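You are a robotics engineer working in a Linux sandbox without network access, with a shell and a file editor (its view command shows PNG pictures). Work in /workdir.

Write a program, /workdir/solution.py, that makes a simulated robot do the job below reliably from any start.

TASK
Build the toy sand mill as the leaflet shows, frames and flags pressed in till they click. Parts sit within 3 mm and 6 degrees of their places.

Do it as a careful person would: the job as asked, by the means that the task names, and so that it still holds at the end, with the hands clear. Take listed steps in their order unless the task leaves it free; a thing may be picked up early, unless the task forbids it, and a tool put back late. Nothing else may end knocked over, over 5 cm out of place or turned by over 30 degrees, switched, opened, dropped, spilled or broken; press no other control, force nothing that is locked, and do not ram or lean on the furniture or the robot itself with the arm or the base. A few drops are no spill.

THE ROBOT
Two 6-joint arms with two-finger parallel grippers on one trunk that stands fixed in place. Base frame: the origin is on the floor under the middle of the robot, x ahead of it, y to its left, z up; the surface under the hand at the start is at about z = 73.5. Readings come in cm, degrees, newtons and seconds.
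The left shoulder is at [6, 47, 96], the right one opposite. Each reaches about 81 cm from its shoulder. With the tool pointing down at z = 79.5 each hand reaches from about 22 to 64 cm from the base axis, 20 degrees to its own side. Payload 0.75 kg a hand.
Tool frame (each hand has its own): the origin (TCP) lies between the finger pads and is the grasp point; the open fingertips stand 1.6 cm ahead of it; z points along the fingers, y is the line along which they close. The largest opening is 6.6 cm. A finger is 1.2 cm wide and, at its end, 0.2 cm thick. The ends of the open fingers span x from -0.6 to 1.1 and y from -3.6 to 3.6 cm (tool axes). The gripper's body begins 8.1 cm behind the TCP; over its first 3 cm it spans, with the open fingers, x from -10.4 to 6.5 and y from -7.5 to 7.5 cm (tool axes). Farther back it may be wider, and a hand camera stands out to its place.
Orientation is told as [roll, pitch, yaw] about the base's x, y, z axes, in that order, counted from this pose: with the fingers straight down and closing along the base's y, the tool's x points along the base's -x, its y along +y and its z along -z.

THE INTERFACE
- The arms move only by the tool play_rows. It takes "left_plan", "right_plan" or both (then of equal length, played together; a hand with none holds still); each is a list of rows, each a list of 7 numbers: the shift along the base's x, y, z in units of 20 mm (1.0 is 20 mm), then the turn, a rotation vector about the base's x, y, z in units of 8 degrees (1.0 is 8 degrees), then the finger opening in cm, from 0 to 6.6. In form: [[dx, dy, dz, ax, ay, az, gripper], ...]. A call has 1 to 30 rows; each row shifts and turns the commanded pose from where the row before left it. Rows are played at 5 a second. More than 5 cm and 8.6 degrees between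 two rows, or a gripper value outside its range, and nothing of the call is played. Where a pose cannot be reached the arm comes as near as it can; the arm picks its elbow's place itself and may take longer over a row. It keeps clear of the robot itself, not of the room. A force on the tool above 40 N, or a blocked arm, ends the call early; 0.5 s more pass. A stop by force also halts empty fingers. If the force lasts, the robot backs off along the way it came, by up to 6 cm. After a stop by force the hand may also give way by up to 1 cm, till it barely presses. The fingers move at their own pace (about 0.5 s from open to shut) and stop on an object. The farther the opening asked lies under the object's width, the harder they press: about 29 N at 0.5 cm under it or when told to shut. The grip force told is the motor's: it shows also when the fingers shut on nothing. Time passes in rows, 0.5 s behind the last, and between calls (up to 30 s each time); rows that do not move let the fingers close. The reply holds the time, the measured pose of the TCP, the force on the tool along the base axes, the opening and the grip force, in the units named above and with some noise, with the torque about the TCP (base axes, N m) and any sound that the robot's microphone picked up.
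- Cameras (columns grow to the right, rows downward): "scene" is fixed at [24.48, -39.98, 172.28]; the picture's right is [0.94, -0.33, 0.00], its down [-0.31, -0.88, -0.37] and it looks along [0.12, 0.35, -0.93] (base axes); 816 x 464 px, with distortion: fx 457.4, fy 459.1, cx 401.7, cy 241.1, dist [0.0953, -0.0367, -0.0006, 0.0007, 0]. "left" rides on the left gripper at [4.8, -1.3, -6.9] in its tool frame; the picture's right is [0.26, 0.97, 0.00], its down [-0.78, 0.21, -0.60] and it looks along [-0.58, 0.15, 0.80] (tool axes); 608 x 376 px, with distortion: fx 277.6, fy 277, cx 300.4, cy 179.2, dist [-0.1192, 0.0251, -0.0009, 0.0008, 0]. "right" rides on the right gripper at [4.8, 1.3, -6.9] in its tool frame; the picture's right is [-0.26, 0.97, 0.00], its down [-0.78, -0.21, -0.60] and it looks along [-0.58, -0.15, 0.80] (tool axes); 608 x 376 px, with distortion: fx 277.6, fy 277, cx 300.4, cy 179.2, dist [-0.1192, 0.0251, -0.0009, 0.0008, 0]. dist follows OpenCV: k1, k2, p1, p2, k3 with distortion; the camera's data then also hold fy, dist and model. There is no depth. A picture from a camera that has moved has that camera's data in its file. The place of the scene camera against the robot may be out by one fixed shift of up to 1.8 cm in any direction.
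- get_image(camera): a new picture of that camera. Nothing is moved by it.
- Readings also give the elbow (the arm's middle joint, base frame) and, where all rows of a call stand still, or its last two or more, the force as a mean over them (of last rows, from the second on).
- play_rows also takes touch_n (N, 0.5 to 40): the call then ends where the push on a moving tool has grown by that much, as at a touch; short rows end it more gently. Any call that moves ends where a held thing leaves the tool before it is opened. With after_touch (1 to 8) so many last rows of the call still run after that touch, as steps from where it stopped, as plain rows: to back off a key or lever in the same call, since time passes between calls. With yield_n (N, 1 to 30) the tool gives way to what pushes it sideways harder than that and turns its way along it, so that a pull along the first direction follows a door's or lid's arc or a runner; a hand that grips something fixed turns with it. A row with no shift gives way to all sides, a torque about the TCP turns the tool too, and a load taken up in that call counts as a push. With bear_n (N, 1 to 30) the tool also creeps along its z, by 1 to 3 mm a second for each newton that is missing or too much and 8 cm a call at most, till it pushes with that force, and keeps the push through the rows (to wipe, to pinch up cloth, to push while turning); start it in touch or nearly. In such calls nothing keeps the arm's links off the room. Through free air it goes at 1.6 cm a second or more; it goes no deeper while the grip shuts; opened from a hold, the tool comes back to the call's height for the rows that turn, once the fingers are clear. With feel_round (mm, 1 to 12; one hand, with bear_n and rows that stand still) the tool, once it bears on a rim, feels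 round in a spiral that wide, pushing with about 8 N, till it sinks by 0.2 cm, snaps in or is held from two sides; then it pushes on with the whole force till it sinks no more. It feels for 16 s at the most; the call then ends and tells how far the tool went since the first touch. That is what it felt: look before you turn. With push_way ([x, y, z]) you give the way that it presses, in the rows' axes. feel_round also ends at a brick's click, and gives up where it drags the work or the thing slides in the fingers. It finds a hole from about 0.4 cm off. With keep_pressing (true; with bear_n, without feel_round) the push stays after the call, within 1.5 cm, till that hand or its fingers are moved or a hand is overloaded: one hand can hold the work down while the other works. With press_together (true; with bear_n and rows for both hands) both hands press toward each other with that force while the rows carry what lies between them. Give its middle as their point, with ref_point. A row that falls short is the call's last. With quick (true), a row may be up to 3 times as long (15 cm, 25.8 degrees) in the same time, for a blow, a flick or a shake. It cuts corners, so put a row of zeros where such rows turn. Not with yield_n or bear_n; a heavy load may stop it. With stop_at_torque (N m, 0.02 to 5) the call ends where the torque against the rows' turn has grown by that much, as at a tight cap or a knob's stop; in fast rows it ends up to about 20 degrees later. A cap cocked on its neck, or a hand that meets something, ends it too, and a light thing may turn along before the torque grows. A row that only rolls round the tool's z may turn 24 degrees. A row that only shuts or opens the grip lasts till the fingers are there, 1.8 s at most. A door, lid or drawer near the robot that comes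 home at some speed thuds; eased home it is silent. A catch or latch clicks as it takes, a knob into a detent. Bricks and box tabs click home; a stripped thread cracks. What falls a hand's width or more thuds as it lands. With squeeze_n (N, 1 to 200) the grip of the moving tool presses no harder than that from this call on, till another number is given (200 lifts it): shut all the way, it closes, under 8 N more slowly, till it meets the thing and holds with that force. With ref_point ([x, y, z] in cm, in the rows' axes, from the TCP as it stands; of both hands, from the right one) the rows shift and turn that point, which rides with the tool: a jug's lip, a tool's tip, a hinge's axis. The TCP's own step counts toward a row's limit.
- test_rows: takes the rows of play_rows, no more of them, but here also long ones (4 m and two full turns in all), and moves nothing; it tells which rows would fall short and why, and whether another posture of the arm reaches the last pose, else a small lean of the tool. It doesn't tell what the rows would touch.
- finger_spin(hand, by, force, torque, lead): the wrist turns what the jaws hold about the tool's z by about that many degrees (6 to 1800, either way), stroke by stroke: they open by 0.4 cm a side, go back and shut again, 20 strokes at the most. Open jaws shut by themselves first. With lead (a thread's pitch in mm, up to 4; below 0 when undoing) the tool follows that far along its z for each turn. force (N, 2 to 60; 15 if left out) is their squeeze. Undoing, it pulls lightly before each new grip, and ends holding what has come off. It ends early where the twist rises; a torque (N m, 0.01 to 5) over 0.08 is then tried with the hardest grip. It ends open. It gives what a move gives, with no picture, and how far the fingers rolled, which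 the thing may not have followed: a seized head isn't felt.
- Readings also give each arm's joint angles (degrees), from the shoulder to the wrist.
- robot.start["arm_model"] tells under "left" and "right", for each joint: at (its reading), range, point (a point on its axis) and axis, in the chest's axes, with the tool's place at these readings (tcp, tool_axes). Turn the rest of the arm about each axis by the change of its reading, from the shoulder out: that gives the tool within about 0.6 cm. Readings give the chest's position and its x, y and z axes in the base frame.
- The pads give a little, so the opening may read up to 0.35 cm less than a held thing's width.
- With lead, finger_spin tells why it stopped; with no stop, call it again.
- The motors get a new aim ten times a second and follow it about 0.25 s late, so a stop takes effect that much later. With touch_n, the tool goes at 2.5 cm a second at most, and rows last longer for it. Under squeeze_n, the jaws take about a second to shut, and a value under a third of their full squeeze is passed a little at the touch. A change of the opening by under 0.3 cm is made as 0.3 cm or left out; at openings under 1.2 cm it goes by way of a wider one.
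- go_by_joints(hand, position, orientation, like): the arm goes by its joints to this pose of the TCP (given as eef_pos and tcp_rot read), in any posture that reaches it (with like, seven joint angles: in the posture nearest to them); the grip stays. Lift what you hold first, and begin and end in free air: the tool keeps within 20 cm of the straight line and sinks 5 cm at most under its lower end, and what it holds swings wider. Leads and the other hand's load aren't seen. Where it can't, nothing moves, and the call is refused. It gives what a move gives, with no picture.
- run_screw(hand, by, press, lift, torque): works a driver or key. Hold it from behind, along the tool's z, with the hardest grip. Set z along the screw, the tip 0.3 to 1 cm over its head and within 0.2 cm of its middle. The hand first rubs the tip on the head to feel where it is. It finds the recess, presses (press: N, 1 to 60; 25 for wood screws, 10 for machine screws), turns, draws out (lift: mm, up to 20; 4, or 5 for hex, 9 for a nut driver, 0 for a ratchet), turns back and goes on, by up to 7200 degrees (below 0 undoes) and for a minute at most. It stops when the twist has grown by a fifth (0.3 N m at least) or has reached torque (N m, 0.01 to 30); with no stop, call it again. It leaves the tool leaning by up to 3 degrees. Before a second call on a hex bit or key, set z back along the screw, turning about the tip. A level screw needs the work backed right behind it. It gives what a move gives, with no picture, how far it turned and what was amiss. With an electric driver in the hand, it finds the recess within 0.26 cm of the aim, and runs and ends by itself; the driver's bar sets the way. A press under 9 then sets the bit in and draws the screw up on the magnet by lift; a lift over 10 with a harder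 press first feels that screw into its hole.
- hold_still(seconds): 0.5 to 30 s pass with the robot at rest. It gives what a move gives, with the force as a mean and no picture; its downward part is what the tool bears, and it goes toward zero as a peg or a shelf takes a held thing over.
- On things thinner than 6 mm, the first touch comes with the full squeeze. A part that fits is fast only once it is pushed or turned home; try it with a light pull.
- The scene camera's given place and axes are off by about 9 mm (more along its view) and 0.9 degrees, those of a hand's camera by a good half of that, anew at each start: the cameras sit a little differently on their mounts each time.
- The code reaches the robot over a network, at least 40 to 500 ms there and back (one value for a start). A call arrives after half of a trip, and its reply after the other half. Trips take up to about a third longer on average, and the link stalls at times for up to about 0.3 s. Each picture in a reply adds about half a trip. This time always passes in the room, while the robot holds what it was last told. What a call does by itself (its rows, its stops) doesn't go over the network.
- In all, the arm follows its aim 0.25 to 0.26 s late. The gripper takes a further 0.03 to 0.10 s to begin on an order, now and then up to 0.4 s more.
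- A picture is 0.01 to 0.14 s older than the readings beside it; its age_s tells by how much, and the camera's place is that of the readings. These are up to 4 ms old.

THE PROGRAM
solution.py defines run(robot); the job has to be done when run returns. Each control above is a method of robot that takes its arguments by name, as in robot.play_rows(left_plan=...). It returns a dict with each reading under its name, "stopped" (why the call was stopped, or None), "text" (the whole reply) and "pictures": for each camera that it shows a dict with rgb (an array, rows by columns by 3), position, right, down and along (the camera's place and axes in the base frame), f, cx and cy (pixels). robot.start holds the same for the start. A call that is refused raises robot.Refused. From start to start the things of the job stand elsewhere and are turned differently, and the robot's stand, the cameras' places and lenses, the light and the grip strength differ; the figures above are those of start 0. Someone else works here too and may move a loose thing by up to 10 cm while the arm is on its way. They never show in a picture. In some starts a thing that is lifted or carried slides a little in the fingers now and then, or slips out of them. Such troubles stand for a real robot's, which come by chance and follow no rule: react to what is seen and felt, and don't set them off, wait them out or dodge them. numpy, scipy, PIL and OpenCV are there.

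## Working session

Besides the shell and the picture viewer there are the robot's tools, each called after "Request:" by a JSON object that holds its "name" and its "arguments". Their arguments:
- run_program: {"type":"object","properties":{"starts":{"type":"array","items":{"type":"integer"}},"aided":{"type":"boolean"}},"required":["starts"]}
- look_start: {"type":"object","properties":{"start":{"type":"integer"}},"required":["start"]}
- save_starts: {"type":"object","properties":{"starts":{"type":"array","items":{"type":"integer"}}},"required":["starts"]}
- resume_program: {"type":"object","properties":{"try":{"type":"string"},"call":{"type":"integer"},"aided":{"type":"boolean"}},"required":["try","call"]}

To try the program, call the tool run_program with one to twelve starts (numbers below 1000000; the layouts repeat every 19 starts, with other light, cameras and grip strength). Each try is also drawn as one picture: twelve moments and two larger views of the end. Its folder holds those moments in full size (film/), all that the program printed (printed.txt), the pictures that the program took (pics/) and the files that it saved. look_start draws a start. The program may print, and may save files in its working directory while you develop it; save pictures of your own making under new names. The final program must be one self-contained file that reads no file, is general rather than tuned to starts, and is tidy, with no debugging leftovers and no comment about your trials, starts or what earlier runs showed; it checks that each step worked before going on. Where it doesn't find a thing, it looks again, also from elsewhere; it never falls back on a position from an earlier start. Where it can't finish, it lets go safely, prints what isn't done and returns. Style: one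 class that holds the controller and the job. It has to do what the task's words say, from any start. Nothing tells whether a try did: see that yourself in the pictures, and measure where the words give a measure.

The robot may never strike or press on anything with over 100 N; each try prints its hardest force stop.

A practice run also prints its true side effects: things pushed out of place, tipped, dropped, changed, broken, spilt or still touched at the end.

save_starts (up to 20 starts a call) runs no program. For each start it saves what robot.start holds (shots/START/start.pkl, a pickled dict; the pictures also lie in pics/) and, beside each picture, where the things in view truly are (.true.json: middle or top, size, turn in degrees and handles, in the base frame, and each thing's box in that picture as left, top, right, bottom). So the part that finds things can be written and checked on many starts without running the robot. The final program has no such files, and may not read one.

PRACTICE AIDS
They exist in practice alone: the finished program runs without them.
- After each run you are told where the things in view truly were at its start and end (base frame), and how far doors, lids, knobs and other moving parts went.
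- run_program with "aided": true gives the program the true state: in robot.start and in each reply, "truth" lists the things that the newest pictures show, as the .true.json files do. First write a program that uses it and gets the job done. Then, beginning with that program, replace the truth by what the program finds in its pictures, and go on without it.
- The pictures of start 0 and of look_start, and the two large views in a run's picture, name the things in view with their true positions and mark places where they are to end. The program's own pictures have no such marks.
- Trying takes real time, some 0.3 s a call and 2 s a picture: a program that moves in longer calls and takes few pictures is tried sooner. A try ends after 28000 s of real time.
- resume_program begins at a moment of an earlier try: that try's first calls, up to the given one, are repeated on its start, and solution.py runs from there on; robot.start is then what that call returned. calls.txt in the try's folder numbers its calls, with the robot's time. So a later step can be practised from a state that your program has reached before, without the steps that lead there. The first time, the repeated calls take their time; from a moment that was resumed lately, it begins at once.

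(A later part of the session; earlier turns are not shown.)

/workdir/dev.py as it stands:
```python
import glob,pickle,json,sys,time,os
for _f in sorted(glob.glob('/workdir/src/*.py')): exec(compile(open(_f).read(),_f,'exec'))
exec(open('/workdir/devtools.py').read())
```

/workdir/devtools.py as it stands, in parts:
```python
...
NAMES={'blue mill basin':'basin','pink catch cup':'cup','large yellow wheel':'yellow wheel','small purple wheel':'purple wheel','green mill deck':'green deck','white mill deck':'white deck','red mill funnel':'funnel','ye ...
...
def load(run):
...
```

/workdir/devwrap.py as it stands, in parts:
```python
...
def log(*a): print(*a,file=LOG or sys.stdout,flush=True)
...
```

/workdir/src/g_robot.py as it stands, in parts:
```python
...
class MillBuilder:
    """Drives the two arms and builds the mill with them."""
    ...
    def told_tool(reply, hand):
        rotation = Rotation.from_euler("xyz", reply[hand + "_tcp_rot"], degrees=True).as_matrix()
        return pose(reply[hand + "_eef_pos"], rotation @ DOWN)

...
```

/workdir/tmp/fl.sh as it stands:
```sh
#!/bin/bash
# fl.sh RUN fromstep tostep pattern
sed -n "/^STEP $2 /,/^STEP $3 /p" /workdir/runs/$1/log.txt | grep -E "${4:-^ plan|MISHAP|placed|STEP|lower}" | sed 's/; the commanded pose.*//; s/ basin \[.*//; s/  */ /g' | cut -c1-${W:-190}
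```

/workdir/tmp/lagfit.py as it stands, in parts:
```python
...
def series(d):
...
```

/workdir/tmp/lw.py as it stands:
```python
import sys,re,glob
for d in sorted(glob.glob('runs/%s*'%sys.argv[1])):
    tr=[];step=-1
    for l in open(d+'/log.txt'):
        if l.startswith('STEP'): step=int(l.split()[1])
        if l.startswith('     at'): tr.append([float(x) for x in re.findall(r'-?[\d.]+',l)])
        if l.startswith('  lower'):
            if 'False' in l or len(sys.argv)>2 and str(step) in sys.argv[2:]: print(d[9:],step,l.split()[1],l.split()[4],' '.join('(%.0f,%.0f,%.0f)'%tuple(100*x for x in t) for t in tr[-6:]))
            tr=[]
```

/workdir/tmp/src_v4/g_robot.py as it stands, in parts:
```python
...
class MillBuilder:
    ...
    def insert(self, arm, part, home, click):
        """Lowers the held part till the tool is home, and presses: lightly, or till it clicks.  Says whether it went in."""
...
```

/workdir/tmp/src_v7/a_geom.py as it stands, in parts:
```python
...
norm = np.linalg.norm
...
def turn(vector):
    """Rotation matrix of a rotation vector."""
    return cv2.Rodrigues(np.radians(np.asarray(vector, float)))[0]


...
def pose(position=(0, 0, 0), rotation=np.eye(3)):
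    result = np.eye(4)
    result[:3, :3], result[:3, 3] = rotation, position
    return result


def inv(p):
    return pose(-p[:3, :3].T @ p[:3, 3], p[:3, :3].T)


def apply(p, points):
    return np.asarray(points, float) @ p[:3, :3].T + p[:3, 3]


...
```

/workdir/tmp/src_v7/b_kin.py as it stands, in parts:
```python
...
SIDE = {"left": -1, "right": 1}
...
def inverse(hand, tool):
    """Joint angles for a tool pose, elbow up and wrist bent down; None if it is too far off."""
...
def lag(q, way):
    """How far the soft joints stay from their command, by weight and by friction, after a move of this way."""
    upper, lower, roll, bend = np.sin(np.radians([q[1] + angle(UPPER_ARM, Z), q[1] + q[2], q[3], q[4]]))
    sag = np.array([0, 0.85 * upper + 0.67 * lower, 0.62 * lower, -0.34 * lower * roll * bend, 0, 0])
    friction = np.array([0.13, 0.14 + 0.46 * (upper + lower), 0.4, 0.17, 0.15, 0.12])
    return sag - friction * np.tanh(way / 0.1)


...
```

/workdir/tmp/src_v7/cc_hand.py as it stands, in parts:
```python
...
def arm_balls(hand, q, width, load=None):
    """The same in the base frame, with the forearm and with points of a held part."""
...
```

```bash
cd /workdir; tail -32 runs/024_start30/log.txt | tr -s ' ' | cut -c1-170; echo; W=170 tmp/fl.sh 024_start28 9 10 'plan|picked|lower|placed|MISHAP|!!|travel|search' | head -34
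```

```text
 ~~~~~~~~~~~~~^^^^^^^^^^^^^^^
 File "solution.py", line 1742, in place
 self.settle(arm, tool_at(min(norm(inward), PLAY) * unit(inward) + HOVER * Z), foot_of(part), 0.06, 5)
 ~~~~~~~~~~~^^^^^^^^^^^^^^^^^^^^^^^^^^^^^^^^^^^^^^^^^^^^^^^^^^^^^^^^^^^^^^^^^^^^^^^^^^^^^^^^^^^^^^^^^^
 File "solution.py", line 1425, in settle
 error = self.nudge(arm, moved(tool, beyond), point)
 File "solution.py", line 2020, in nudge
 e=super().nudge(arm,*a); getattr(s,'trace',None) or log(' nudge',e); return e
 File "solution.py", line 1418, in nudge
 self.glide(arm, [arm.q + way], 0.7, 1)
 ~~~~~~~~~~^^^^^^^^^^^^^^^^^^^^^^^^^^^^
 File "solution.py", line 1192, in glide
 self.play(arm, commands + commands[-1:] * rest)
 ~~~~~~~~~^^^^^^^^^^^^^^^^^^^^^^^^^^^^^^^^^^^^^^
 File "solution.py", line 1992, in play
 super().play(arm,c)
 ~~~~~~~~~~~~^^^^^^^
 File "solution.py", line 1174, in play
 self.take_in(self.robot.play_rows(**{arm.hand + "_plan": rows[first:first + 30]}))
 ~~~~~~~~~~~~^^^^^^^^^^^^^^^^^^^^^^^^^^^^^^^^^^^^^^^^^^^^^^^^^^^^^^^^^^^^^^^^^^^^^^
 File "solution.py", line 1984, in take_in
 super().take_in(r); x=[l for l in r['text'].split('\n') if not l.startswith(STD)]
 ~~~~~~~~~~~~~~~^^^
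 File "solution.py", line 1145, in take_in
 self.set_joints(arm, self.told_tool(reply, hand))
 ~~~~~~~~~~~~~~~^^^^^^^^^^^^^^^^^^^^^^^^^^^^^^^^^^
 File "solution.py", line 1136, in set_joints
 arm.q = inverse(arm.hand, told) + arm.bias
 ~~~~~~~~~~~~~~~~~~~~~~~~^~~~~~~~~~
TypeError: unsupported operand type(s) for +: 'NoneType' and 'float'

END [678 t998 cpu194]

 plan [401 t600 cpu138] flag [ 57.67 -31.81 74.91] right [ 58.6 -31.4 75.5] yaw-108 tilt-29 roll14 w 0.6 via [10. 4.2 2.1] [ 0. 0. 180.]
 travel [402 t613 cpu138] r [ 58.3 -26.6 87.3] yaw-78 tilt-0 roll0 q [ 22. 49. 48. -0. 83. 100.] err 0.3 0.2
 travel [404 t617 cpu139] r [ 58. -32.3 79.9] yaw-110 tilt-32 roll14 q [ 8. 37. 96. 50. 29. 73.] err 0.2 0.2
 picked [413 t627 cpu140] w 0.46 m1.02 [-0.04 0.18 0.01 -4.93 -1. -5.59]
 travel [415 t633 cpu140] r [ 52.8 -28.6 81.5] yaw-82 tilt44 roll0 q [ 36. 55. 59. -38. 90. 127.] err 0.4 0.8
 travel [416 t638 cpu140] l [51.3 -5.1 86.4] yaw-90 tilt40 roll0 q [ 41. 65. 27. 33. 63. -59.] err 0.2 0.6
 lower [433 t655 cpu141] True [-0.67 1.14 -0.08]
 placed [437 t659 cpu141] flag [0.27 6.61] [9.98 4.14 2.07] [ 0.3 2.7 -173.6] TRUE [28.9 -3.02 5.4 ] y-120 t0 [ 33.03 -27.93 0.7 ] y-65 t73
 plan [437 t659 cpu141] flag [ 53.07 -27.84 78.76] right [ 52.6 -28. 83.1] yaw7 tilt20 roll2 w 0.2 direct
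 !! [438 t662 cpu142] ['right hand out of reach, approached as far as the arm can: row 1 (row 1: the arm would meet the other arm; short by 1.1 cm and 5.0 degrees)']
MISHAP [439 t663 cpu142] the right arm stopped short: out of reach
 plan [439 t663 cpu142] flag [ 53.07 -27.84 78.76] right [ 52.6 -28. 83.1] yaw7 tilt20 roll2 w 0.2 direct
 !! [440 t664 cpu142] ['right hand out of reach, approached as far as the arm can: row 1 (row 1: the arm would meet the other arm; short by 0.7 cm and 4.0 degrees)']
MISHAP [441 t665 cpu142] the right arm stopped short: out of reach
 plan [441 t665 cpu142] flag [ 53.07 -27.84 78.76] right [ 52.6 -28. 83.1] yaw7 tilt20 roll2 w 0.2 direct
 !! [442 t667 cpu143] ['right hand out of reach, approached as far as the arm can: row 1 (row 1: the arm would meet the other arm; short by 3.6 cm and 1.0 degrees)']
MISHAP [443 t668 cpu143] the right arm stopped short: out of reach
 plan [443 t668 cpu143] flag [ 53.07 -27.84 78.76] right [ 52.6 -28. 83.1] yaw7 tilt20 roll2 w 0.2 direct
 !! [444 t669 cpu143] ['right hand out of reach, approached as far as the arm can: row 1 (row 1: the arm would meet the other arm; short by 1.4 cm and 7.0 degrees)']
MISHAP [445 t670 cpu143] the right arm stopped short: out of reach
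 plan [445 t670 cpu144] flag [ 53.07 -27.84 78.76] right [ 52.6 -28. 83.1] yaw7 tilt20 roll2 w 0.2 direct
 !! [446 t672 cpu144] ['right hand out of reach, approached as far as the arm can: row 1 (row 1: the arm would meet the other arm; short by 0.7 cm and 5.0 degrees)']
MISHAP [447 t672 cpu144] the right arm stopped short: out of reach
 plan [447 t672 cpu144] flag [ 53.07 -27.84 78.76] right [ 52.6 -28. 83.1] yaw7 tilt20 roll2 w 0.2 direct
 !! [448 t674 cpu144] ['right hand out of reach, approached as far as the arm can: row 1 (row 1: the arm would meet the other arm; short by 3.6 cm and 1.0 degrees)']
MISHAP [449 t675 cpu144] the right arm stopped short: out of reach
 plan [449 t675 cpu145] flag [ 53.07 -27.84 78.76] right [ 52.6 -28. 83.1] yaw7 tilt20 roll2 w 0.2 direct
 !! [450 t676 cpu145] ['right hand out of reach, approached as far as the arm can: row 1 (row 1: the arm would meet the other arm; short by 3.7 cm and 1.0 degrees)']
MISHAP [451 t677 cpu145] the right arm stopped short: out of reach
 plan [451 t677 cpu145] flag [ 53.07 -27.84 78.76] right [ 52.6 -28. 83.1] yaw7 tilt20 roll2 w 0.2 direct
 !! [452 t679 cpu146] ['right hand out of reach, approached as far as the arm can: row 1 (row 1: the arm would meet the other arm; short by 3.5 cm and 1.0 degrees)']
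MISHAP [453 t680 cpu146] the right arm stopped short: out of reach
MISHAP [453 t680 cpu146] GIVEN UP
```

```bash
cd /workdir && for d in runs/024_*; do echo -n "${d:14} s$(grep -o 'snap' $d/log.txt | wc -l) p$(grep -c 'pop' $d/log.txt) t$(grep -c thud $d/log.txt); "; done; echo; python tmp/lw.py 024; grep -E '^ placed.*(deck|funnel|sieve|orange)' runs/024_start46/log.txt | tr -s ' ' | cut -c1-170
```

```text
24 s6 p0 t0; 26 s6 p0 t0; 28 s5 p0 t0; 30 s6 p0 t0; 31 s6 p0 t0; 32 s6 p0 t0; 33 s6 p0 t0; 36 s6 p0 t0; 46 s6 p0 t0; 57 s6 p0 t0; 58 s6 p0 t0; 80 s6 p0 t0; 
start28 10 [485 False (7,-20,121) (-7,-25,118) (13,-20,123) (35,-29,103) (47,-36,96) (58,-26,93)
start28 10 [504 False (12,-22,117) (13,-24,117) (13,-21,119) (39,-19,115) (53,-16,113) (58,-47,95)
start30 9 [425 False (17,-3,133) (-11,-5,125) (20,4,130) (16,-0,95) (19,1,95) (28,9,93)
start30 9 [442 False (-0,-8,123) (15,0,120) (13,-0,119) (11,-1,94) (14,3,87) (13,6,84)
start30 9 [454 False (2,-7,116) (3,-8,96) (15,3,87) (14,2,86)
start30 9 [470 False (-7,5,116) (14,11,138) (6,3,128) (0,1,95) (15,9,94) (20,11,92)
start30 9 [513 False (10,3,105) (-2,-4,130) (13,18,112) (7,-1,88) (11,7,89)
start32 10 [471 False (7,8,126) (8,9,127) (2,6,129) (11,18,95) (10,19,92) (8,17,89)
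start36 10 [501 False (14,14,126) (1,4,132) (6,12,88) (14,3,74) (17,4,71) (18,6,71)
start36 10 [518 False (7,13,128) (-9,-4,120) (11,19,130) (4,15,88) (15,18,90) (17,20,89)
start36 10 [534 False (2,10,114) (-3,1,117) (17,4,78) (17,4,75) (18,6,74) (18,5,71)
start36 10 [548 False (9,13,120) (5,16,115) (-1,3,118) (16,21,95) (20,22,94) (20,22,93)
start57 10 [521 False (-1,5,117) (8,9,101) (15,12,100) (17,13,100)
start57 10 [568 False (16,1,127) (5,-1,116) (10,-14,79) (24,4,77) (22,15,78) (18,12,78)
start80 9 [401 False (14,-17,130) (8,-10,133) (8,-9,132) (16,2,94) (18,2,93) (21,4,92)
 placed [236 t355 cpu113] green deck [0.03 0.17] [-0.04 -0.02 9.61] [0.4 0. 0.1] TRUE [-0.07 0.07 10.2 ] y-180 t0 basin [36.7, -4.4, 74.3] -44.0
 placed [269 t397 cpu117] orange frame [0.04 0.15] [ 4.23 -0.02 10.77] [ 0.4 -0.4 179.8] TRUE [ 4.17 -0. 13.7 ] y0 t0 [ 0.78 28.7 5. ] y-48 t0 basin [36.7, -4.4, 74.3] -4
 placed [302 t439 cpu121] orange frame [0.02 0.33] [-4.23 -0.03 10.81] [ 0.1 -0.3 179.9] TRUE [ 4.1 0.07 13.7 ] y0 t0 [-4.24 0.07 13.7 ] y0 t0 basin [36.7, -4.4, 74.3] -4
 placed [380 t547 cpu133] white deck [0.12 0.25] [ 0. -0.11 16.68] [ 0.1 -0.1 0.1] TRUE [-0. -0.14 17.2 ] y-180 t0 basin [36.7, -4.4, 74.3] -44.0
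 placed [597 t865 cpu174] funnel [0.08 0.7 ] [ 0.08 0.03 17.81] [ 0.2 -0.2 118.7] TRUE [ 0.14 -0.14 19.3 ] y31 t0 basin [36.7, -4.4, 74.3] -44.0
 placed [638 t919 cpu182] sieve [0.09 0.76] [ 0.16 -0.01 21.82] [ -0.9 0.7 165. ] TRUE [ 0.28 -0.15 22.5 ] y166 t0 basin [36.7, -4.4, 74.3] -44.0
```

```bash
cd /workdir && cat > tmp/off.py <<'E'
exec(open('dev.py').read())
import re
names=['cup','yellow wheel','red frame','green deck','orange frame','purple wheel','white deck','funnel','sieve']
T=[];P=[];N=[]
for d in sorted(sum((glob.glob('runs/%s*'%a) for a in sys.argv[1:]),[])):
    R=load(d[5:]); last={}
    for n,kw,o in R:
        if n=='get_image':
            tr=o.get('truth',[]); B=[t for t in tr if 'basin' in t['name']]
            if not B: continue
            b=pose(np.array(B[0]['centre'])-.8*Z,turn(Z*B[0]['yaw']))
            for k in names:
                p=[apply(inv(b),t['centre']) for t in tr if NAMES.get(t['name'])==k]
                if len(p)==1+('frame' in k): last.setdefault(k,[]).append((tuple(B[0]['centre']),np.mean(p,0)))
    if norm(last['sieve'][-1][1][:2])>1: continue
    row=[]
    for k in names:
        z=last[k][-1][1][2]; u={(a,tuple(p.round(2))) for a,p in last[k] if abs(p[2]-z)<.05 and norm(p[:2])<1}
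        row.append(np.mean([p[:2] for a,p in u],0))
    T.append(row)
    L=open(d+'/log.txt').read().split('\n'); row=[];row2=[]
    for k in names:
        i=[i for i,l in enumerate(L) if l.startswith(' placed') and k in l][-1]
        row.append([float(x) for x in re.findall(r'\[([^\]]*)\]',L[i])[2].split()][:2])
        j=max(j for j in range(i) if L[j].startswith('    nudge')); row2.append([float(x) for x in re.findall(r'\[([^\]]*)\]',L[j])[0].split()][:2])
    P.append(row); N.append(row2)
T=np.array(T);P=np.array(P);N=np.array(N)
print(len(T))
rms=lambda a:np.sqrt((a**2).mean(0))
par={3:2,4:3,5:4,6:4,7:6,8:7,1:2}
for i,k in enumerate(names):
    print('%-13s true mean'%k,T[:,i].mean(0),'rms',rms(T[:,i]),'max %.2f'%norm(T[:,i],axis=1).max(),'| to parent',rms(T[:,i]-T[:,par[i]]) if i in par else '',*(() if 'frame' in k else ('| seen',P[:,i].mean(0),rms(P[:,i]),'err',rms(P[:,i]-T[:,i]),'left',rms(N[:,i]))))
E
python tmp/off.py 023 024; W=170 tmp/fl.sh 024_start30 11 12 'plan|picked|lower|placed|MISHAP|!!|travel|nudge| at ' | tail -32 | head -26
```

```text
20
cup           true mean [ 0.02 -0.01] rms [0.06 0.05] max 0.16 | to parent  | seen [ 0.03 -0.01] [0.07 0.05] err [0.02 0.02] left [0.07 0.04]
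yellow wheel  true mean [-0.01 -0.  ] rms [0.04 0.05] max 0.14 | to parent [0.04 0.05] | seen [ 0.06 -0.01] [0.09 0.04] err [0.09 0.03] left [0.07 0.09]
red frame     true mean [-0. -0.] rms [0.02 0.02] max 0.04 | to parent 
green deck    true mean [ 0.01 -0.01] rms [0.03 0.05] max 0.10 | to parent [0.03 0.04] | seen [-0.01 -0.06] [0.03 0.07] err [0.04 0.06] left [0.06 0.09]
orange frame  true mean [ 0.02 -0.02] rms [0.04 0.05] max 0.13 | to parent [0.03 0.03]
purple wheel  true mean [-0.02 -0.02] rms [0.08 0.08] max 0.20 | to parent [0.08 0.05] | seen [-0.01 -0.01] [0.09 0.07] err [0.07 0.04] left [0.04 0.05]
white deck    true mean [ 0.01 -0.02] rms [0.06 0.08] max 0.16 | to parent [0.04 0.04] | seen [ 0.01 -0.02] [0.03 0.05] err [0.06 0.06] left [0.04 0.03]
funnel        true mean [ 0.01 -0.02] rms [0.09 0.11] max 0.22 | to parent [0.07 0.06] | seen [-0.01  0.  ] [0.05 0.06] err [0.07 0.09] left [0.06 0.06]
sieve         true mean [-0.01 -0.03] rms [0.13 0.11] max 0.32 | to parent [0.08 0.05] | seen [-0.02  0.  ] [0.09 0.03] err [0.07 0.1 ] left [0.04 0.04]
 nudge [-0.01 -0.22 -0.17 -0.16 -0.22 -0.22]
 nudge [ 0.07 -0.1 -0.01 0.14 -0.32 -0.18]
 nudge [-0.01 -0.16 -0.06 -0.03 -0.11 -0.15]
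 nudge [ 0.03 -0.11 0.02 -0. -0.09 -0.03]
 picked [650 t960 cpu190] w 5.57 m1.19 [-0.27 -0.04 0.04 0.48 -0.07 -0.17]
 travel [652 t970 cpu190] r [ 34.8 -1.9 101.3] yaw139 tilt20 roll0 q [ 50. 40. 41. 20. 99. -86.] err 0.3 0.8
 travel [653 t971 cpu190] l [43.4 10.3 96.8] yaw-135 tilt40 roll0 q [ 31. 41. 54. 38. 95. -104.] err 0.1 0.3
 nudge [-0.03 0.02 0.11 2.82 -1.91 -0.48]
 nudge [-0.04 -0.22 -0.18 1.91 -1.37 -0.32]
 nudge [-0.05 -0.12 -0.22 1.83 -1.04 -0.2 ]
 nudge [ 0.01 -0.2 -0.1 -0.28 0.35 0.07]
 nudge [-0.07 -0.14 0.01 -1.7 1.23 0.05]
 at [-0.01 0.13 1.41]
 at [-0.02 0.1 1.36]
 at [0.05 0.07 1.43]
 at [0.13 0.1 1.38]
 at [0.09 0.12 1.85]
 at [-0.06 -0.15 1.16]
 at [ 0.07 -0.01 0.86]
 at [0.07 0.04 0.57]
 at [0.04 0.02 0.14]
 lower [673 t992 cpu194] True [ 1.75 -1.18 -0.4 ]
 nudge [ 0.26 0.24 0.09 2.27 -2.05 -0.24]
 nudge [-0.09 -0.15 -1.13 0.78 -0.4 -0.45]
 nudge [-0.08 -0.16 -0.88 0.95 -0.65 -0.49]
 nudge [-0.01 -0.16 -0.94 0.92 -1.28 -0.6 ]
```

```bash
cd /workdir && cat > tmp/rl.py <<'E'
import sys,glob,re
k=sys.argv[1]
for d in sorted(sum((glob.glob('runs/%s*'%a) for a in sys.argv[2:]),[])):
    L=open(d+'/log.txt').read().split('\n')
    I=[i for i,l in enumerate(L) if l.startswith(' placed') and k in l]
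    if not I: continue
    i=I[-1]; g=lambda l,n,m=3:' '.join('%3.0f'%(100*float(x)) for x in re.findall(r'\[([^\]]*)\]',l)[n].split()[:m])
    j=max(j for j in range(i) if L[j].startswith('    nudge')); lo=max(j for j in range(i) if L[j].startswith('  lower')); t=[j for j in range(lo) if L[j].startswith('  travel')][-2]
    try: print(d[9:].ljust(8),' '.join(L[t].replace('[ ','[').split()[4:5]+re.findall(r'yaw\S+ tilt\S+',L[t])).ljust(18),'n%d'%(j-lo),'left',g(L[j],0),'| fit',g(L[i-1],0),'| seen',g(L[i],2,2),'| true',g(L[i],4,2))
    except Exception as e: pass
E
python tmp/rl.py sieve 023 024; python tmp/rl.py funnel 023 024; python - <<'E'
exec(open('dev.py').read())
R=load('024_start30')
for n in (652,660,665,670,674,676,678): print(n,R[n][2].get('right_joint angles'))
E
grep BASIN runs/024_start30/log.txt
```

```text
start10  r yaw91 tilt19     n1 left  -4  -4  -1 | fit   2  -2  -6 | seen   1   3 | true   0 -14
start18  r yaw136 tilt-19   n3 left  -7  -4 -14 | fit  -4   5 -18 | seen  -1   6 | true -14  14
start19  r yaw100 tilt-1    n1 left  -2   2  -5 | fit  -9  -3 -11 | seen  -7  -4 | true  -7  -7
start34  r yaw105 tilt-1    n1 left  -0  -0  -7 | fit  -3  -0 -12 | seen  -3   1 | true   0   0
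start35  r yaw105 tilt-1    n3 left   0  -8 -23 | fit -11   0 -28 | seen -14   1 | true -21   7
start39  r yaw118 tilt0     n1 left   4   1 -13 | fit  -7   2 -19 | seen -10  -1 | true  -7  -7
start40  r yaw-12 tilt1     n3 left   1  -6 -11 | fit   9   0 -16 | seen   6  -2 | true   7   7
start41  r yaw91 tilt9      n3 left  -2  -3   6 | fit   3  -3  -2 | seen   2   1 | true   7  -7
start44  r yaw120 tilt-1    n2 left  -4  -2 -12 | fit   4  -7 -16 | seen   6  -3 | true  14 -14
start24  r yaw107 tilt8     n1 left  -1  -1  -8 | fit -11  -1 -14 | seen -11   0 | true -14   0
start26  r yaw77 tilt20     n1 left  -1  -6  -1 | fit  11  -6  -8 | seen   8  -1 | true  14 -14
start28  r yaw118 tilt0     n1 left   2   3   7 | fit  -8   8   0 | seen  -8   4 | true -15  14
start31  r yaw104 tilt-1    n1 left   1   3   6 | fit  -6  -1   0 | seen  -5  -4 | true  -7 -21
start32  r yaw104 tilt10    n5 left  -3  -5 -16 | fit -18  -2 -24 | seen -20   4 | true -14  -0
start33  r yaw87 tilt11     n1 left  -1  -2   2 | fit   2  -2  -4 | seen   1   0 | true  -7   7
start36  r yaw90 tilt9      n1 left   4   0  -4 | fit   4   1 -11 | seen   2  -2 | true  14   0
start46  r yaw122 tilt-1    n3 left  -5   3   2 | fit  10  -3  -5 | seen  16  -1 | true  28 -15
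start57  r yaw104 tilt-1    n1 left   2  -3  -7 | fit  -7  -6 -13 | seen -10  -5 | true -21 -22
start58  r yaw93 tilt0      n1 left  -5  -1  -5 | fit  -1  -3  -9 | seen   2   1 | true   7   7
start80  r yaw120 tilt-1    n3 left  -9  -7 -12 | fit   7   1 -18 | seen   8   7 | true  14   0
start10  r yaw134 tilt9     n1 left  -2  -4  -4 | fit  -5  -8  -6 | seen  -6  -3 | true   0 -14
start18  r yaw134 tilt0     n2 left  -4  -4  -4 | fit  -8   5 -12 | seen  -9  11 | true -14  14
start19  r yaw133 tilt-1    n3 left  -8  12  -0 | fit  -8  -5  -9 | seen  -3  -7 | true   0 -14
start34  r yaw127 tilt-1    n2 left   4  -1 -11 | fit   1   8 -17 | seen  -2   7 | true  -7   7
start35  r yaw135 tilt-1    n5 left  -4  -4   1 | fit  -9   4  -8 | seen -10  10 | true -21   7
start39  r yaw134 tilt-1    n1 left   0   3 -11 | fit  -4  -0 -18 | seen  -2  -2 | true   7  -7
start40  r yaw121 tilt-0    n1 left   3  -3   1 | fit   4  10  -6 | seen  -0  10 | true   0  14
start41  r yaw138 tilt8     n2 left  -3  -2   1 | fit   3  -5  -6 | seen   4  -1 | true  14   0
start44  r yaw122 tilt-0    n5 left  15  -8   4 | fit   3  -1  -3 | seen   2  -7 | true  14 -14
start24  r yaw120 tilt-0    n1 left  -4  -3   4 | fit  -8   2  -4 | seen  -8   6 | true  -7   7
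start26  r yaw129 tilt-1    n1 left   4  -3   2 | fit  11  -2  -3 | seen   5  -2 | true   7  -7
start28  r yaw129 tilt70    n1 left  -2  -2 -12 | fit  -2  -3 -20 | seen  -2  -1 | true  -0  14
start30  r yaw139 tilt20    n4 left  -1 -16 -94 | fit  -1 -16 -94 | seen 118  -4 | true  42 -141
start31  r yaw137 tilt-1    n4 left  -4  -1 -15 | fit   1  -8 -22 | seen   2  -4 | true   7 -21
start32  r yaw125 tilt10    n3 left   1  -4   4 | fit  -2  -6  -1 | seen  -5  -4 | true   0 -14
start33  r yaw139 tilt21    n4 left  15 -17  -1 | fit   7  -5 -13 | seen   5  -3 | true   0  -0
start36  r yaw-45 tilt-10   n5 left   8   0  -5 | fit   3   7 -13 | seen   1  -3 | true   7   7
start46  r yaw123 tilt-1    n3 left   5   8 -11 | fit   8   4 -18 | seen   8   3 | true  14 -14
start57  r yaw134 tilt7     n1 left   0   2  -9 | fit  -9  -4 -17 | seen  -8  -6 | true  -7 -21
start58  r yaw119 tilt-1    n2 left   3  -2  -2 | fit   2  -2  -9 | seen  -2  -3 | true   7   7
start80  r yaw119 tilt-1    n2 left  -1  -4  -2 | fit   5   5  -9 | seen   2   9 | true  14   0
652 [51.2, 39.7, 0.0, 41.6, 18.1, 99.2, -85.4]
660 None
665 [51.9, 47.1, 0.0, 35.6, 17.8, 95.9, -88.3]
670 [51.8, 52.7, 0.0, 25.3, 18.0, 103.2, -86.0]
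674 [51.8, 57.5, 0.0, 18.4, 18.7, 107.4, -84.5]
676 [51.9, 58.7, 0.0, 13.9, 18.6, 108.7, -84.2]
678 [51.8, 59.8, 0.0, 11.8, 19.1, 109.8, -83.8]
BASIN [29 t41 cpu81] [array([ 0.74,  0.27, -0.48, -2.04,  0.54, -0.13]), array([-0.86,  0.14, -0.46,  2.04, -0.01, -0.46])]
```

```bash
cd /workdir && cat tmp/jl.py; cat src/cc_hand.py; cat tmp/rt.py | head -30
```

```text
import sys; sys.path.insert(0,'/workdir/tmp')
from lagfit import *
A=series('/workdir/runs/'+sys.argv[1]); a,b=map(int,sys.argv[2:4]); f=lambda v:' '.join('%5.2f'%x for x in v)
for r in A[(A[:,1]>=a)&(A[:,1]<=b)]:
    c0,c1,q0,q1=r[4:].reshape(4,6); print(int(r[1]),int(r[2]),'dc',f(c1-c0),'| dq',f(q1-q0),'| q-c',f(q1-c1))
print(q1,lag(q1,0),lag(q1,9)-lag(q1,0))
# ------------------------------------------------------------------------------------- hands

FINGERTIP, WIDEST = 1.6, 6.6


def finger_ring(back, side, width):
    """Cross-section of a finger, this far back from its tip."""
    low, high = max(-0.17 - 0.353 * back, -2.1), min(0.83 + 0.196 * back, 2.0)
    inner, thickness = width / 2 + min(0.095 * back, 0.5), min(0.15 + 0.35 * back, 2.8)
    return rectangle((high - low) / 2, thickness / 2, FINGERTIP - back, (low + high) / 2, side * (inner + thickness / 2))


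@lru_cache(maxsize=None)
def fingertips(width):
    return np.vstack([finger_ring(0, side, width) for side in (-1, 1)])


@lru_cache(maxsize=None)
def finger_mesh(width, backs):
    return mesh([face for side in (-1, 1) for face in loft([finger_ring(back, side, width) for back in backs])])


@lru_cache(maxsize=None)
def hand_balls(hand, width):
    """Balls that fill the hand, in the tool's axes: rows of x, y, z, radius and the room it needs."""
    balls = [(5.4, 1.45 * SIDE[hand], -7.7, 1.5), (-4, 0, -13, 1.6), (0, 0, -13, 3.3), (0, 0, -17, 3.3)]
    balls += [(x, y, -9.3, 1.3) for x in (-1.8, 0, 1.8) for y in np.linspace(-6.3, 6.3, 7)]
    balls += [(x, y, z, 1.6) for x, z in ((-9.2, -11.8), (-7, -13)) for y in (-1, 1)]
    for side in (-1, 1):
        for back in (0.08, 0.35, 0.7, 1.1, 1.6, 2.2, 2.9, 3.7, 4.7, 5.9, 7.2, 8.5):
            ring = finger_ring(back, side, width)
            low, high, middle = ring.min(0), ring.max(0), ring.mean(0)
            radius = (high[1] - low[1]) / 2
            balls += [(x, *middle[1:], radius) for x in np.linspace(low[0] + radius, high[0] - radius, 3)]
    balls = np.array(balls)
    return np.c_[balls, 0.2 + 0.05 * (FINGERTIP - balls[:, 2])]


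def arm_balls(hand, q, width, load=None):
    """The same in the base frame, with the forearm and with points of a held part."""
    tool, joints, _ = chain(hand, q)
    balls = hand_balls(hand, round(width, 1))
    if load is not None:
        balls = np.vstack([balls, np.c_[load, np.full((len(load), 2), 0.2)]])
    forearm = np.c_[np.linspace(joints[3], joints[2], 6), np.full(6, 3.5), np.full(6, 1.2)]
    return np.vstack([np.c_[apply(tool, balls[:, :3]), balls[:, 3:]], forearm])


def gap_between(a, b):
    return (cdist(a[:, :3], b[:, :3]) - a[:, 3:4] - b[:, 3]).min()


import sys; sys.path.insert(0,'/workdir/tmp')
from vf import *
r=Run(sys.argv[1]); s=r.state(sys.argv[2]); n0,n1=map(int,sys.argv[3:5]); h=sys.argv[5]; arm=s.arms[h]; s.snaps=s.pops=0
MillBuilder.take_in(s,r.R[n1][2]); tool=arm.pose; MillBuilder.take_in(s,r.R[n0][2]); arm.opening=arm.width
import inspect,textwrap
src=open('/workdir/src/g_robot.py').read(); src=src[src.index('    def route'):src.index('    def travel')].replace("            if margin > -0.1","            print(more,round(margin,1),spare.round(1),need.round(1),gaps.min())\n            if margin > -0.1")
exec(textwrap.dedent(src))
if len(sys.argv)>6: s.things=[t for t in s.things if not(t.kind.name==sys.argv[6] and norm(middle_of(t)-arm.pose[:3,3])<8)]
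print(arm.q.round(),inverse(h,tool).round()); route(s,arm,tool)
```

```bash
cd /workdir && sed -n 1,40p tmp/lagfit.py | cut -c1-220; cat > tmp/fr.py <<'E'
import sys; sys.path.insert(0,'/workdir/tmp')
from lagfit import *
f=lambda v:' '.join('%5.2f'%x for x in v)
for d in sorted(glob.glob('/workdir/runs/02[34]*')):
    A=series(d); out=''
    for h in (0,1):
        a=A[(A[:,0]==h)&(A[:,2]<=3)]; c0,c1,q0,q1=a[:,4:].reshape(-1,4,6).transpose(1,0,2)
        dq=q1-q0; res=np.array([q-c-lag(q,9*w) for q,c,w in zip(q1,c1,dq)]); m=np.abs(dq)>0.25
        up=[np.median(res[m[:,j]&(dq[:,j]>0),j]) for j in range(3)]; dn=[np.median(res[m[:,j]&(dq[:,j]<0),j]) for j in range(3)]
        out+=' | sag '+f((np.array(up)+dn)/2)+' fr '+f((np.array(dn)-up)/2)
    print(d[-7:],out,open(d+'/log.txt').read().count('False'))
E
python tmp/fr.py 2>&1 | tail -22
```

```text
import sys; sys.path.insert(0,'/workdir')
from dev import *
def series(d):
    R=load(d); cmd={h:None for h in SIDE}; out=[]
    for n,(name,kw,r) in enumerate(R):
        if name=='go_by_joints': cmd[kw['hand']]=pose(kw['position'],Rotation.from_euler('xyz',kw['orientation'],degrees=True).as_matrix()@DOWN)
        if name!='play_rows': continue
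        h='left' if 'left_plan' in kw else 'right'
        if cmd[h] is None: continue
        c0=cmd[h]; 
        for row in kw[h+'_plan']: cmd[h]=moved(cmd[h],*(np.array(row[:6])*ROW).reshape(2,3))
        if r['stopped'] or 'out of reach' in r['text']: cmd[h]=None; continue
        prev=next(x[2] for x in R[n-1::-1] if h+'_eef_pos' in x[2])
        Q=[inverse(h,p) for p in (c0,cmd[h],MillBuilder.told_tool(prev,h),MillBuilder.told_tool(r,h))]
        if any(q is None for q in Q): continue
        out.append((SIDE[h],n,len(kw[h+'_plan']),norm(kw[h+'_plan'][-1][:6])<1e-9,*np.ravel(Q)))
    return np.array(out)
if __name__=='__main__':
    D={d:series(d) for d in sorted(glob.glob('/workdir/runs/%s*'%sys.argv[1]))}
    pickle.dump(D,open('/workdir/tmp/lag.pkl','wb')); print(sum(map(len,D.values())))
Traceback (most recent call last):
  File "/workdir/tmp/fr.py", line 9, in <module>
    up=[np.median(res[m[:,j]&(dq[:,j]>0),j]) for j in range(3)]; dn=[np.median(res[m[:,j]&(dq[:,j]<0),j]) for j in range(3)]
                  ~~~^^^^^^^^^^^^^^^^^^^^^^
IndexError: too many indices for array: array is 1-dimensional, but 2 were indexed
```

```bash
cd /workdir && sed -i 's/for h in (0,1)/for h in (-1,1)/' tmp/fr.py && python tmp/fr.py 2>&1 | tail -22
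```

```text
  ret = ret.dtype.type(ret / rcount)
start10  | sag -0.03 -0.14 -0.01 fr -0.07 -0.13 -0.19 | sag -0.06  0.02 -0.13 fr -0.03 -0.03 -0.17 2
start18  | sag  0.02 -0.26  0.02 fr -0.01 -0.19 -0.00 | sag  0.02  0.04 -0.20 fr -0.03 -0.08 -0.08 11
start19  | sag -0.08 -0.05 -0.18 fr -0.10 -0.14 -0.10 | sag -0.03  0.04 -0.14 fr -0.00 -0.04 -0.13 3
start34  | sag -0.02 -0.11 -0.11 fr -0.02 -0.16 -0.14 | sag -0.02 -0.05 -0.06 fr -0.06  0.05  0.05 0
start35  | sag  0.01 -0.16 -0.01 fr  0.02 -0.14 -0.02 | sag  0.10 -0.07 -0.08 fr -0.00 -0.04 -0.18 0
start39  | sag  0.00 -0.08  0.06 fr -0.02 -0.10 -0.06 | sag -0.01  0.02 -0.15 fr  0.08  0.02 -0.04 1
start40  | sag   nan  0.09 -0.01 fr   nan  0.05 -0.18 | sag  0.05 -0.04 -0.11 fr  0.07 -0.09 -0.07 0
start41  | sag -0.01 -0.05 -0.05 fr -0.04 -0.12 -0.11 | sag -0.08  0.01 -0.03 fr -0.05 -0.02 -0.16 1
start44  | sag -0.07  0.01  0.00 fr -0.04 -0.05 -0.17 | sag -0.05  0.22 -0.37 fr -0.13  0.15  0.02 7
start24  | sag   nan -0.05 -0.09 fr   nan -0.03 -0.24 | sag -0.16 -0.10 -0.02 fr -0.08 -0.09 -0.14 0
start26  | sag   nan   nan  0.02 fr   nan   nan -0.37 | sag -0.07 -0.06 -0.08 fr -0.07 -0.09 -0.08 0
start28  | sag  0.01 -0.12 -0.08 fr  0.02 -0.13 -0.08 | sag -0.02 -0.01  0.00 fr  0.02 -0.01 -0.03 2
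start30  | sag  0.05  0.11 -0.06 fr  0.01  0.00 -0.11 | sag -0.04 -0.08 -0.08 fr -0.02 -0.12 -0.16 5
start31  | sag  0.02  0.05 -0.14 fr  0.03 -0.01 -0.15 | sag -0.03 -0.10 -0.05 fr -0.08 -0.09 -0.06 0
start32  | sag   nan -0.07 -0.18 fr   nan -0.16 -0.24 | sag  0.04 -0.10 -0.03 fr -0.02 -0.06 -0.29 1
start33  | sag -0.01 -0.68 -0.06 fr -0.04 -0.71 -0.33 | sag  0.09 -0.03 -0.09 fr -0.06 -0.09 -0.10 0
start36  | sag   nan -0.03  0.01 fr   nan  0.01 -0.08 | sag -0.02  0.03 -0.26 fr -0.11 -0.08 -0.20 4
start46  | sag  0.05 -0.08 -0.12 fr  0.00 -0.11 -0.21 | sag  0.04 -0.13 -0.00 fr  0.04 -0.02 -0.11 0
start57  | sag -0.14 -0.37  0.18 fr -0.12 -0.31 -0.12 | sag -0.02 -0.06  0.02 fr -0.03  0.02 -0.12 2
start58  | sag   nan   nan -0.03 fr   nan   nan  0.08 | sag  0.04 -0.06 -0.05 fr  0.07 -0.13 -0.04 0
start80  | sag -0.02 -0.10 -0.06 fr -0.07 -0.13 -0.11 | sag -0.01 -0.07 -0.10 fr  0.06 -0.04 -0.10 1
```

```bash
cd /workdir && python tmp/lw.py 024 9 10 | grep True | cut -c1-130 | head -50; cat > tmp/gp.py <<'E'
exec(open('dev.py').read())
R=load('024_start28')
for n in (416,425,433,434,435,437,438,439,440,442,444):
    r=next(x[2] for x in R[n::-1] if 'left_eef_pos' in x[2]); B={}
    for h in SIDE: B[h]=arm_balls(h,inverse(h,MillBuilder.told_tool(r,h)),r[h+'_width'])
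    a,b=B.values(); D=cdist(a[:,:3],b[:,:3])-a[:,3:4]-b[:,3]; i,j=np.unravel_index(D.argmin(),D.shape)
    print(n,R[n][0],round(D.min(),1),apply(inv(MillBuilder.told_tool(r,'left')),a[i,:3]),apply(inv(MillBuilder.told_tool(r,'right')),b[j,:3]),r['right_eef_pos'],r['right_tcp_rot'])
E
python tmp/gp.py
```

```text
start24 9 [393 True (1,0,129) (8,4,95) (5,1,60) (5,2,29)
start24 9 [422 True (8,-7,121) (-16,-1,110) (0,-1,118) (16,-1,91) (14,-9,52) (24,-9,13)
start24 9 [453 True (16,3,118) (17,-3,121) (-1,-2,121) (-1,-2,75) (0,-2,63) (6,4,12)
start24 10 [492 True (12,8,116) (7,6,120) (-16,-11,107) (8,4,86) (6,19,53) (7,20,9)
start24 10 [521 True (1,-7,123) (2,-13,78) (3,-11,52) (1,-11,13)
start26 9 [404 True (-17,1,102) (34,-3,143) (5,-1,120) (15,-3,80) (18,2,48) (4,1,17)
start26 9 [436 True (22,9,130) (-5,3,110) (20,9,91) (22,13,87) (16,15,79) (-2,1,19)
start26 10 [471 True (-0,10,119) (2,13,124) (4,-1,126) (-3,2,82) (-2,6,35) (-0,5,16)
start26 10 [505 True (8,-2,123) (-7,5,123) (-6,5,127) (4,4,85) (4,7,52) (8,10,19)
start28 9 [433 True (-1,-5,120) (0,-4,121) (5,0,120) (5,0,98) (10,-2,57) (11,-1,34)
start28 10 [521 True (-2,10,114) (-2,9,116) (4,-5,121) (-2,4,78) (0,2,47) (4,2,15)
start28 10 [570 True (0,12,130) (-15,4,130) (-1,-0,126) (-10,-2,70) (-5,1,59) (7,7,16)
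start30 9 [483 True (-7,1,110) (12,-7,85) (10,2,71) (19,11,67) (2,0,2)
start30 9 [530 True (10,-4,139) (1,-11,90) (25,12,170) (4,-8,87) (1,-11,27) (3,-8,18)
start30 10 [560 True (0,-2,115) (-2,2,81) (13,7,50) (10,-3,8)
start30 10 [593 True (10,-3,124) (10,-3,124) (4,-7,86) (8,8,75) (18,11,75) (-2,-3,4)
start30 10 [629 True (16,2,130) (7,-12,131) (8,-10,124) (-3,-3,28) (3,7,56) (2,2,11)
start31 9 [419 True (-5,9,118) (-4,13,114) (3,4,125) (4,4,81) (-7,7,45) (-8,8,7)
start31 9 [448 True (-1,6,126) (4,-1,87) (3,-3,59) (8,6,16)
start31 10 [480 True (9,-7,123) (-9,9,114) (-5,-1,118) (-1,7,85) (-8,7,40) (-8,3,5)
start31 10 [509 True (3,9,112) (2,10,113) (3,-5,118) (-7,3,81) (-1,5,36) (3,7,8)
start31 10 [539 True (22,21,126) (5,3,122) (8,4,96) (-2,4,55) (-0,3,15)
start32 9 [397 True (4,-1,124) (2,-5,81) (-12,-3,44) (-8,0,12)
start32 9 [432 True (0,0,121) (-2,1,119) (-3,2,118) (-4,-4,84) (4,5,79) (9,3,37)
start32 10 [486 True (7,7,131) (6,3,131) (13,13,101) (11,16,97) (-4,7,30) (-2,10,16)
start32 10 [519 True (-10,-15,92) (26,27,185) (-2,-12,86) (6,2,78) (10,4,66) (5,9,10)
start33 9 [436 True (10,13,123) (6,10,122) (3,-4,123) (-6,5,70) (7,9,41) (4,14,13)
start33 9 [465 True (2,6,120) (3,5,96) (-3,-3,38) (-3,2,15)
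start33 10 [500 True (5,10,123) (6,11,123) (-4,4,127) (-4,6,93) (-3,9,52) (2,10,31)
start33 10 [527 True (9,22,119) (10,22,119) (-4,3,127) (7,11,93) (4,12,81) (2,12,14)
start33 10 [559 True (7,11,123) (6,9,125) (3,7,125) (-6,5,85) (-6,9,42) (2,16,17)
start36 9 [402 True (4,8,123) (-1,1,117) (9,12,100) (11,7,81) (14,8,77) (1,2,20)
start36 9 [437 True (-14,-4,125) (4,15,139) (-2,-2,129) (0,5,67) (0,4,58) (7,5,18)
start36 10 [469 True (-5,6,114) (-10,9,118) (-2,7,123) (3,7,79) (-6,9,38) (-6,6,10)
start36 10 [565 True (6,7,110) (6,12,109) (-3,6,107) (18,10,83) (4,-6,24) (5,-5,2)
start36 10 [599 True (15,9,135) (1,-6,116) (1,-4,64) (4,-3,31) (4,1,22)
start46 9 [404 True (14,3,126) (10,2,125) (-12,-8,119) (-0,-8,105) (3,-8,73) (-6,-14,37)
start46 9 [437 True (8,1,124) (8,1,124) (-4,2,131) (1,3,99) (-2,0,61) (-2,-1,26)
start46 9 [467 True (-6,-2,131) (-5,-1,84) (-4,1,49) (-2,3,17)
start46 10 [512 True (17,-10,135) (-8,3,126) (10,4,140) (5,-4,91) (12,4,61) (1,4,8)
start46 10 [542 True (-1,-2,137) (8,6,93) (-1,-1,29) (-1,-1,19)
start57 9 [429 True (-9,9,128) (-8,10,128) (5,-2,141) (-4,-11,107) (5,2,63) (-2,-5,38)
start57 9 [461 True (1,-6,132) (13,-3,116) (-2,-4,57) (-5,-3,17)
start57 10 [491 True (7,-1,124) (4,-2,90) (9,-2,50) (10,3,13)
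start57 10 [535 True (10,5,122) (12,1,122) (-3,-0,121) (13,-1,85) (4,-8,38) (9,-6,13)
start57 10 [585 True (14,9,124) (11,6,121) (-6,-0,107) (4,4,77) (6,3,38) (5,6,6)
start58 9 [418 True (8,2,117) (14,10,129) (14,10,128) (9,7,94) (3,6,53) (1,3,12)
start58 9 [445 True (-6,-1,122) (6,7,89) (6,7,52) (3,5,16)
start58 10 [479 True (7,10,122) (7,8,122) (-0,-3,123) (-9,2,84) (-5,2,42) (6,1,16)
start58 10 [510 True (-5,-0,125) (16,-0,88) (18,-0,85) (19,-0,80) (18,-0,78) (5,-2,12)
416 play_rows 5.7 [ -9.2  -1.  -11.8] [  0.     0.   -19.97] [53.49, -27.87, 82.61] [1.7, -46.4, -80.0]
425 play_rows 5.6 [ -9.2   1.  -11.8] [ -0.     0.   -19.98] [54.04, -26.71, 80.41] [2.8, -45.1, -87.0]
433 play_rows 5.1 [-0.93  4.54 -3.1 ] [ -0.    -0.   -19.98] [54.2, -26.54, 79.42] [1.7, -46.2, -87.2]
434 play_rows 5.0 [-0.93  4.54 -3.1 ] [  0.     0.   -19.97] [54.16, -26.52, 79.14] [1.1, -46.3, -86.8]
435 play_rows 0.1 [ -9.2   1.  -11.8] [  0.     0.   -19.98] [54.38, -23.14, 84.66] [4.3, -44.6, -89.8]
437 get_image 0.1 [ -9.2   1.  -11.8] [  0.     0.   -19.98] [54.38, -23.14, 84.66] [4.3, -44.6, -89.8]
438 play_rows 0.3 [ -9.2   1.  -11.8] [  0.     0.   -19.97] [54.31, -23.12, 84.12] [1.3, -44.5, -85.5]
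439 go_by_joints 0.3 [ -9.2   1.  -11.8] [  0.    -0.   -19.97] [54.32, -23.11, 84.14] [1.3, -44.5, -85.6]
440 play_rows 0.5 [ -9.2   1.  -11.8] [ -0.    -0.   -19.98] [54.43, -23.21, 84.1] [-1.9, -43.5, -80.9]
442 play_rows 0.3 [ -9.2   1.  -11.8] [ -0.    -0.   -19.98] [54.49, -23.19, 84.47] [-1.7, -43.4, -81.0]
444 play_rows 0.4 [ -9.2   1.  -11.8] [  0.    -0.   -19.97] [54.49, -23.17, 84.22] [-2.2, -43.4, -80.2]
```

```bash
cd /workdir && cat > tmp/mv.py <<'E'
exec(open('dev.py').read())
for d in sorted(sum((glob.glob('runs/%s*'%a) for a in sys.argv[1:]),[])):
    try: R=load(d[5:])
    except Exception: continue
    last={}; near={}
    for n,(name,kw,o) in enumerate(R):
        if 'left_eef_pos' in o:
            for k,(m,c) in last.items():
                near[k]=min(near.get(k,99),*(norm(np.array(o[h+'_eef_pos'])-c) for h in SIDE))
        tr=o.get('truth') or []
        for t in tr:
            same=[u for u in tr if u['name']==t['name']]
            if t['name'] in('green flag','tall red frame','short orange frame'):
                if len(same)<2: continue
                ks=[(t['name'],i) for i in (0,1)]
                if ks[0] in last and ks[1] in last:
                    a=[norm(np.array(u['centre'])-last[k][1]) for u in same for k in ks]
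                    if min(a[0],a[3])>min(a[1],a[2]): ks=ks[::-1]
                k=ks[0 if t is same[0] else 1]
            else: k=t['name']
            c=np.array(t['centre'])
            if k in last and norm(c-last[k][1])>1 and near.get(k,99)>7: print(d[5:],k,last[k][0],n,last[k][1],c,'near %.0f'%near.get(k,99))
            last[k]=(n,c); near[k]=min(norm(np.array(x[h+'_eef_pos'])-c) for h in SIDE for x in [next(r[2] for r in R[n::-1] if 'left_eef_pos' in r[2])])
E
python tmp/mv.py 014 015 016 017 018 019 023 024 | head -30
```

```text
014_start0 ('tall red frame', 1) 90 91 [53.  15.6 79.6] [53.1 17.2 79.5] near 18
014_start16 cream cloth tub 537 538 [ 72.5 -57.6  77. ] [ 73.8 -57.7  77. ] near 21
014_start16 teal t-shirt 537 548 [ 73.9 -58.6  77.2] [ 72.4 -57.   77.1] near 23
014_start16 cream cloth tub 545 548 [ 73.4 -56.8  77. ] [ 71.  -55.8  77. ] near 21
014_start5 white mill deck 509 510 [30.  18.6 75. ] [28.  18.5 75. ] near 8
014_start9 cream cloth tub 406 464 [ 73.8 -62.9  77. ] [ 75.8 -62.5  77. ] near 32
018_start1 blue mill basin 31 32 [50.3 -6.9 74.3] [51.6 -6.9 74.3] near 7
018_start13 white mill deck 410 411 [36.   1.9 90.8] [35.3  1.  90.9] near 8
019_start12 cream cloth tub 429 430 [ 67.5 -57.4  77. ] [ 66.  -57.5  77. ] near 20
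019_start12 teal t-shirt 427 430 [ 68.9 -58.4  77.2] [ 67.4 -58.5  77.1] near 22
019_start12 cream cloth tub 455 456 [ 66.  -57.4  77. ] [ 61.9 -55.2  77. ] near 22
019_start12 teal t-shirt 442 456 [ 67.4 -58.4  77.1] [ 63.9 -56.   77.1] near 24
019_start12 cream cloth tub 479 480 [ 61.9 -55.2  77. ] [ 60.3 -54.3  77. ] near 17
019_start12 teal t-shirt 471 480 [ 63.9 -56.   77.1] [ 62.4 -54.9  77.1] near 19
019_start12 cream cloth tub 528 529 [ 60.6 -54.3  77. ] [ 56.5 -52.9  77. ] near 14
019_start12 teal t-shirt 528 529 [ 62.6 -55.   77.1] [ 58.8 -53.1  77.1] near 16
019_start12 red mill funnel 565 566 [ 36.8 -43.3  76. ] [ 35.3 -39.1  75.7] near 16
019_start12 ('green flag', 1) 565 566 [ 44.  -38.3  74.6] [ 43.9 -36.8  74.6] near 13
019_start12 cream cloth tub 565 566 [ 54.9 -52.7  77. ] [ 48.3 -50.   77. ] near 8
019_start12 teal t-shirt 565 640 [ 57.2 -52.8  77.1] [ 50.3 -51.2  76.9] near 10
019_start20 small purple wheel 584 585 [37.2 -4.8 87.2] [37.9 -4.1 87.4] near 11
019_start20 white mill deck 584 585 [37.4 -4.8 90.7] [38.2 -3.9 90.8] near 7
019_start20 ('short orange frame', 0) 584 585 [34.2 -1.9 87.2] [34.9 -1.2 87.4] near 12
019_start20 small purple wheel 597 598 [38.5 -3.6 87.4] [37.7 -4.4 87.3] near 9
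019_start20 ('short orange frame', 0) 597 598 [35.4 -0.7 87.4] [34.7 -1.5 87.3] near 10
019_start20 ('short orange frame', 1) 597 598 [41.4 -6.6 87.4] [40.6 -7.4 87.3] near 10
019_start21 ('green flag', 1) 642 643 [39.1 -9.2 94.7] [38.9 -9.3 95.7] near 11
019_start21 ('green flag', 1) 643 644 [38.9 -9.3 95.7] [ 39.3 -10.5  96.3] near 10
019_start21 ('green flag', 1) 646 647 [ 39.3 -10.5  96.3] [ 39.9 -11.8  96.2] near 10
019_start21 ('green flag', 1) 660 661 [ 38.8 -10.7  96.2] [38.8 -9.6 96.9] near 10
```

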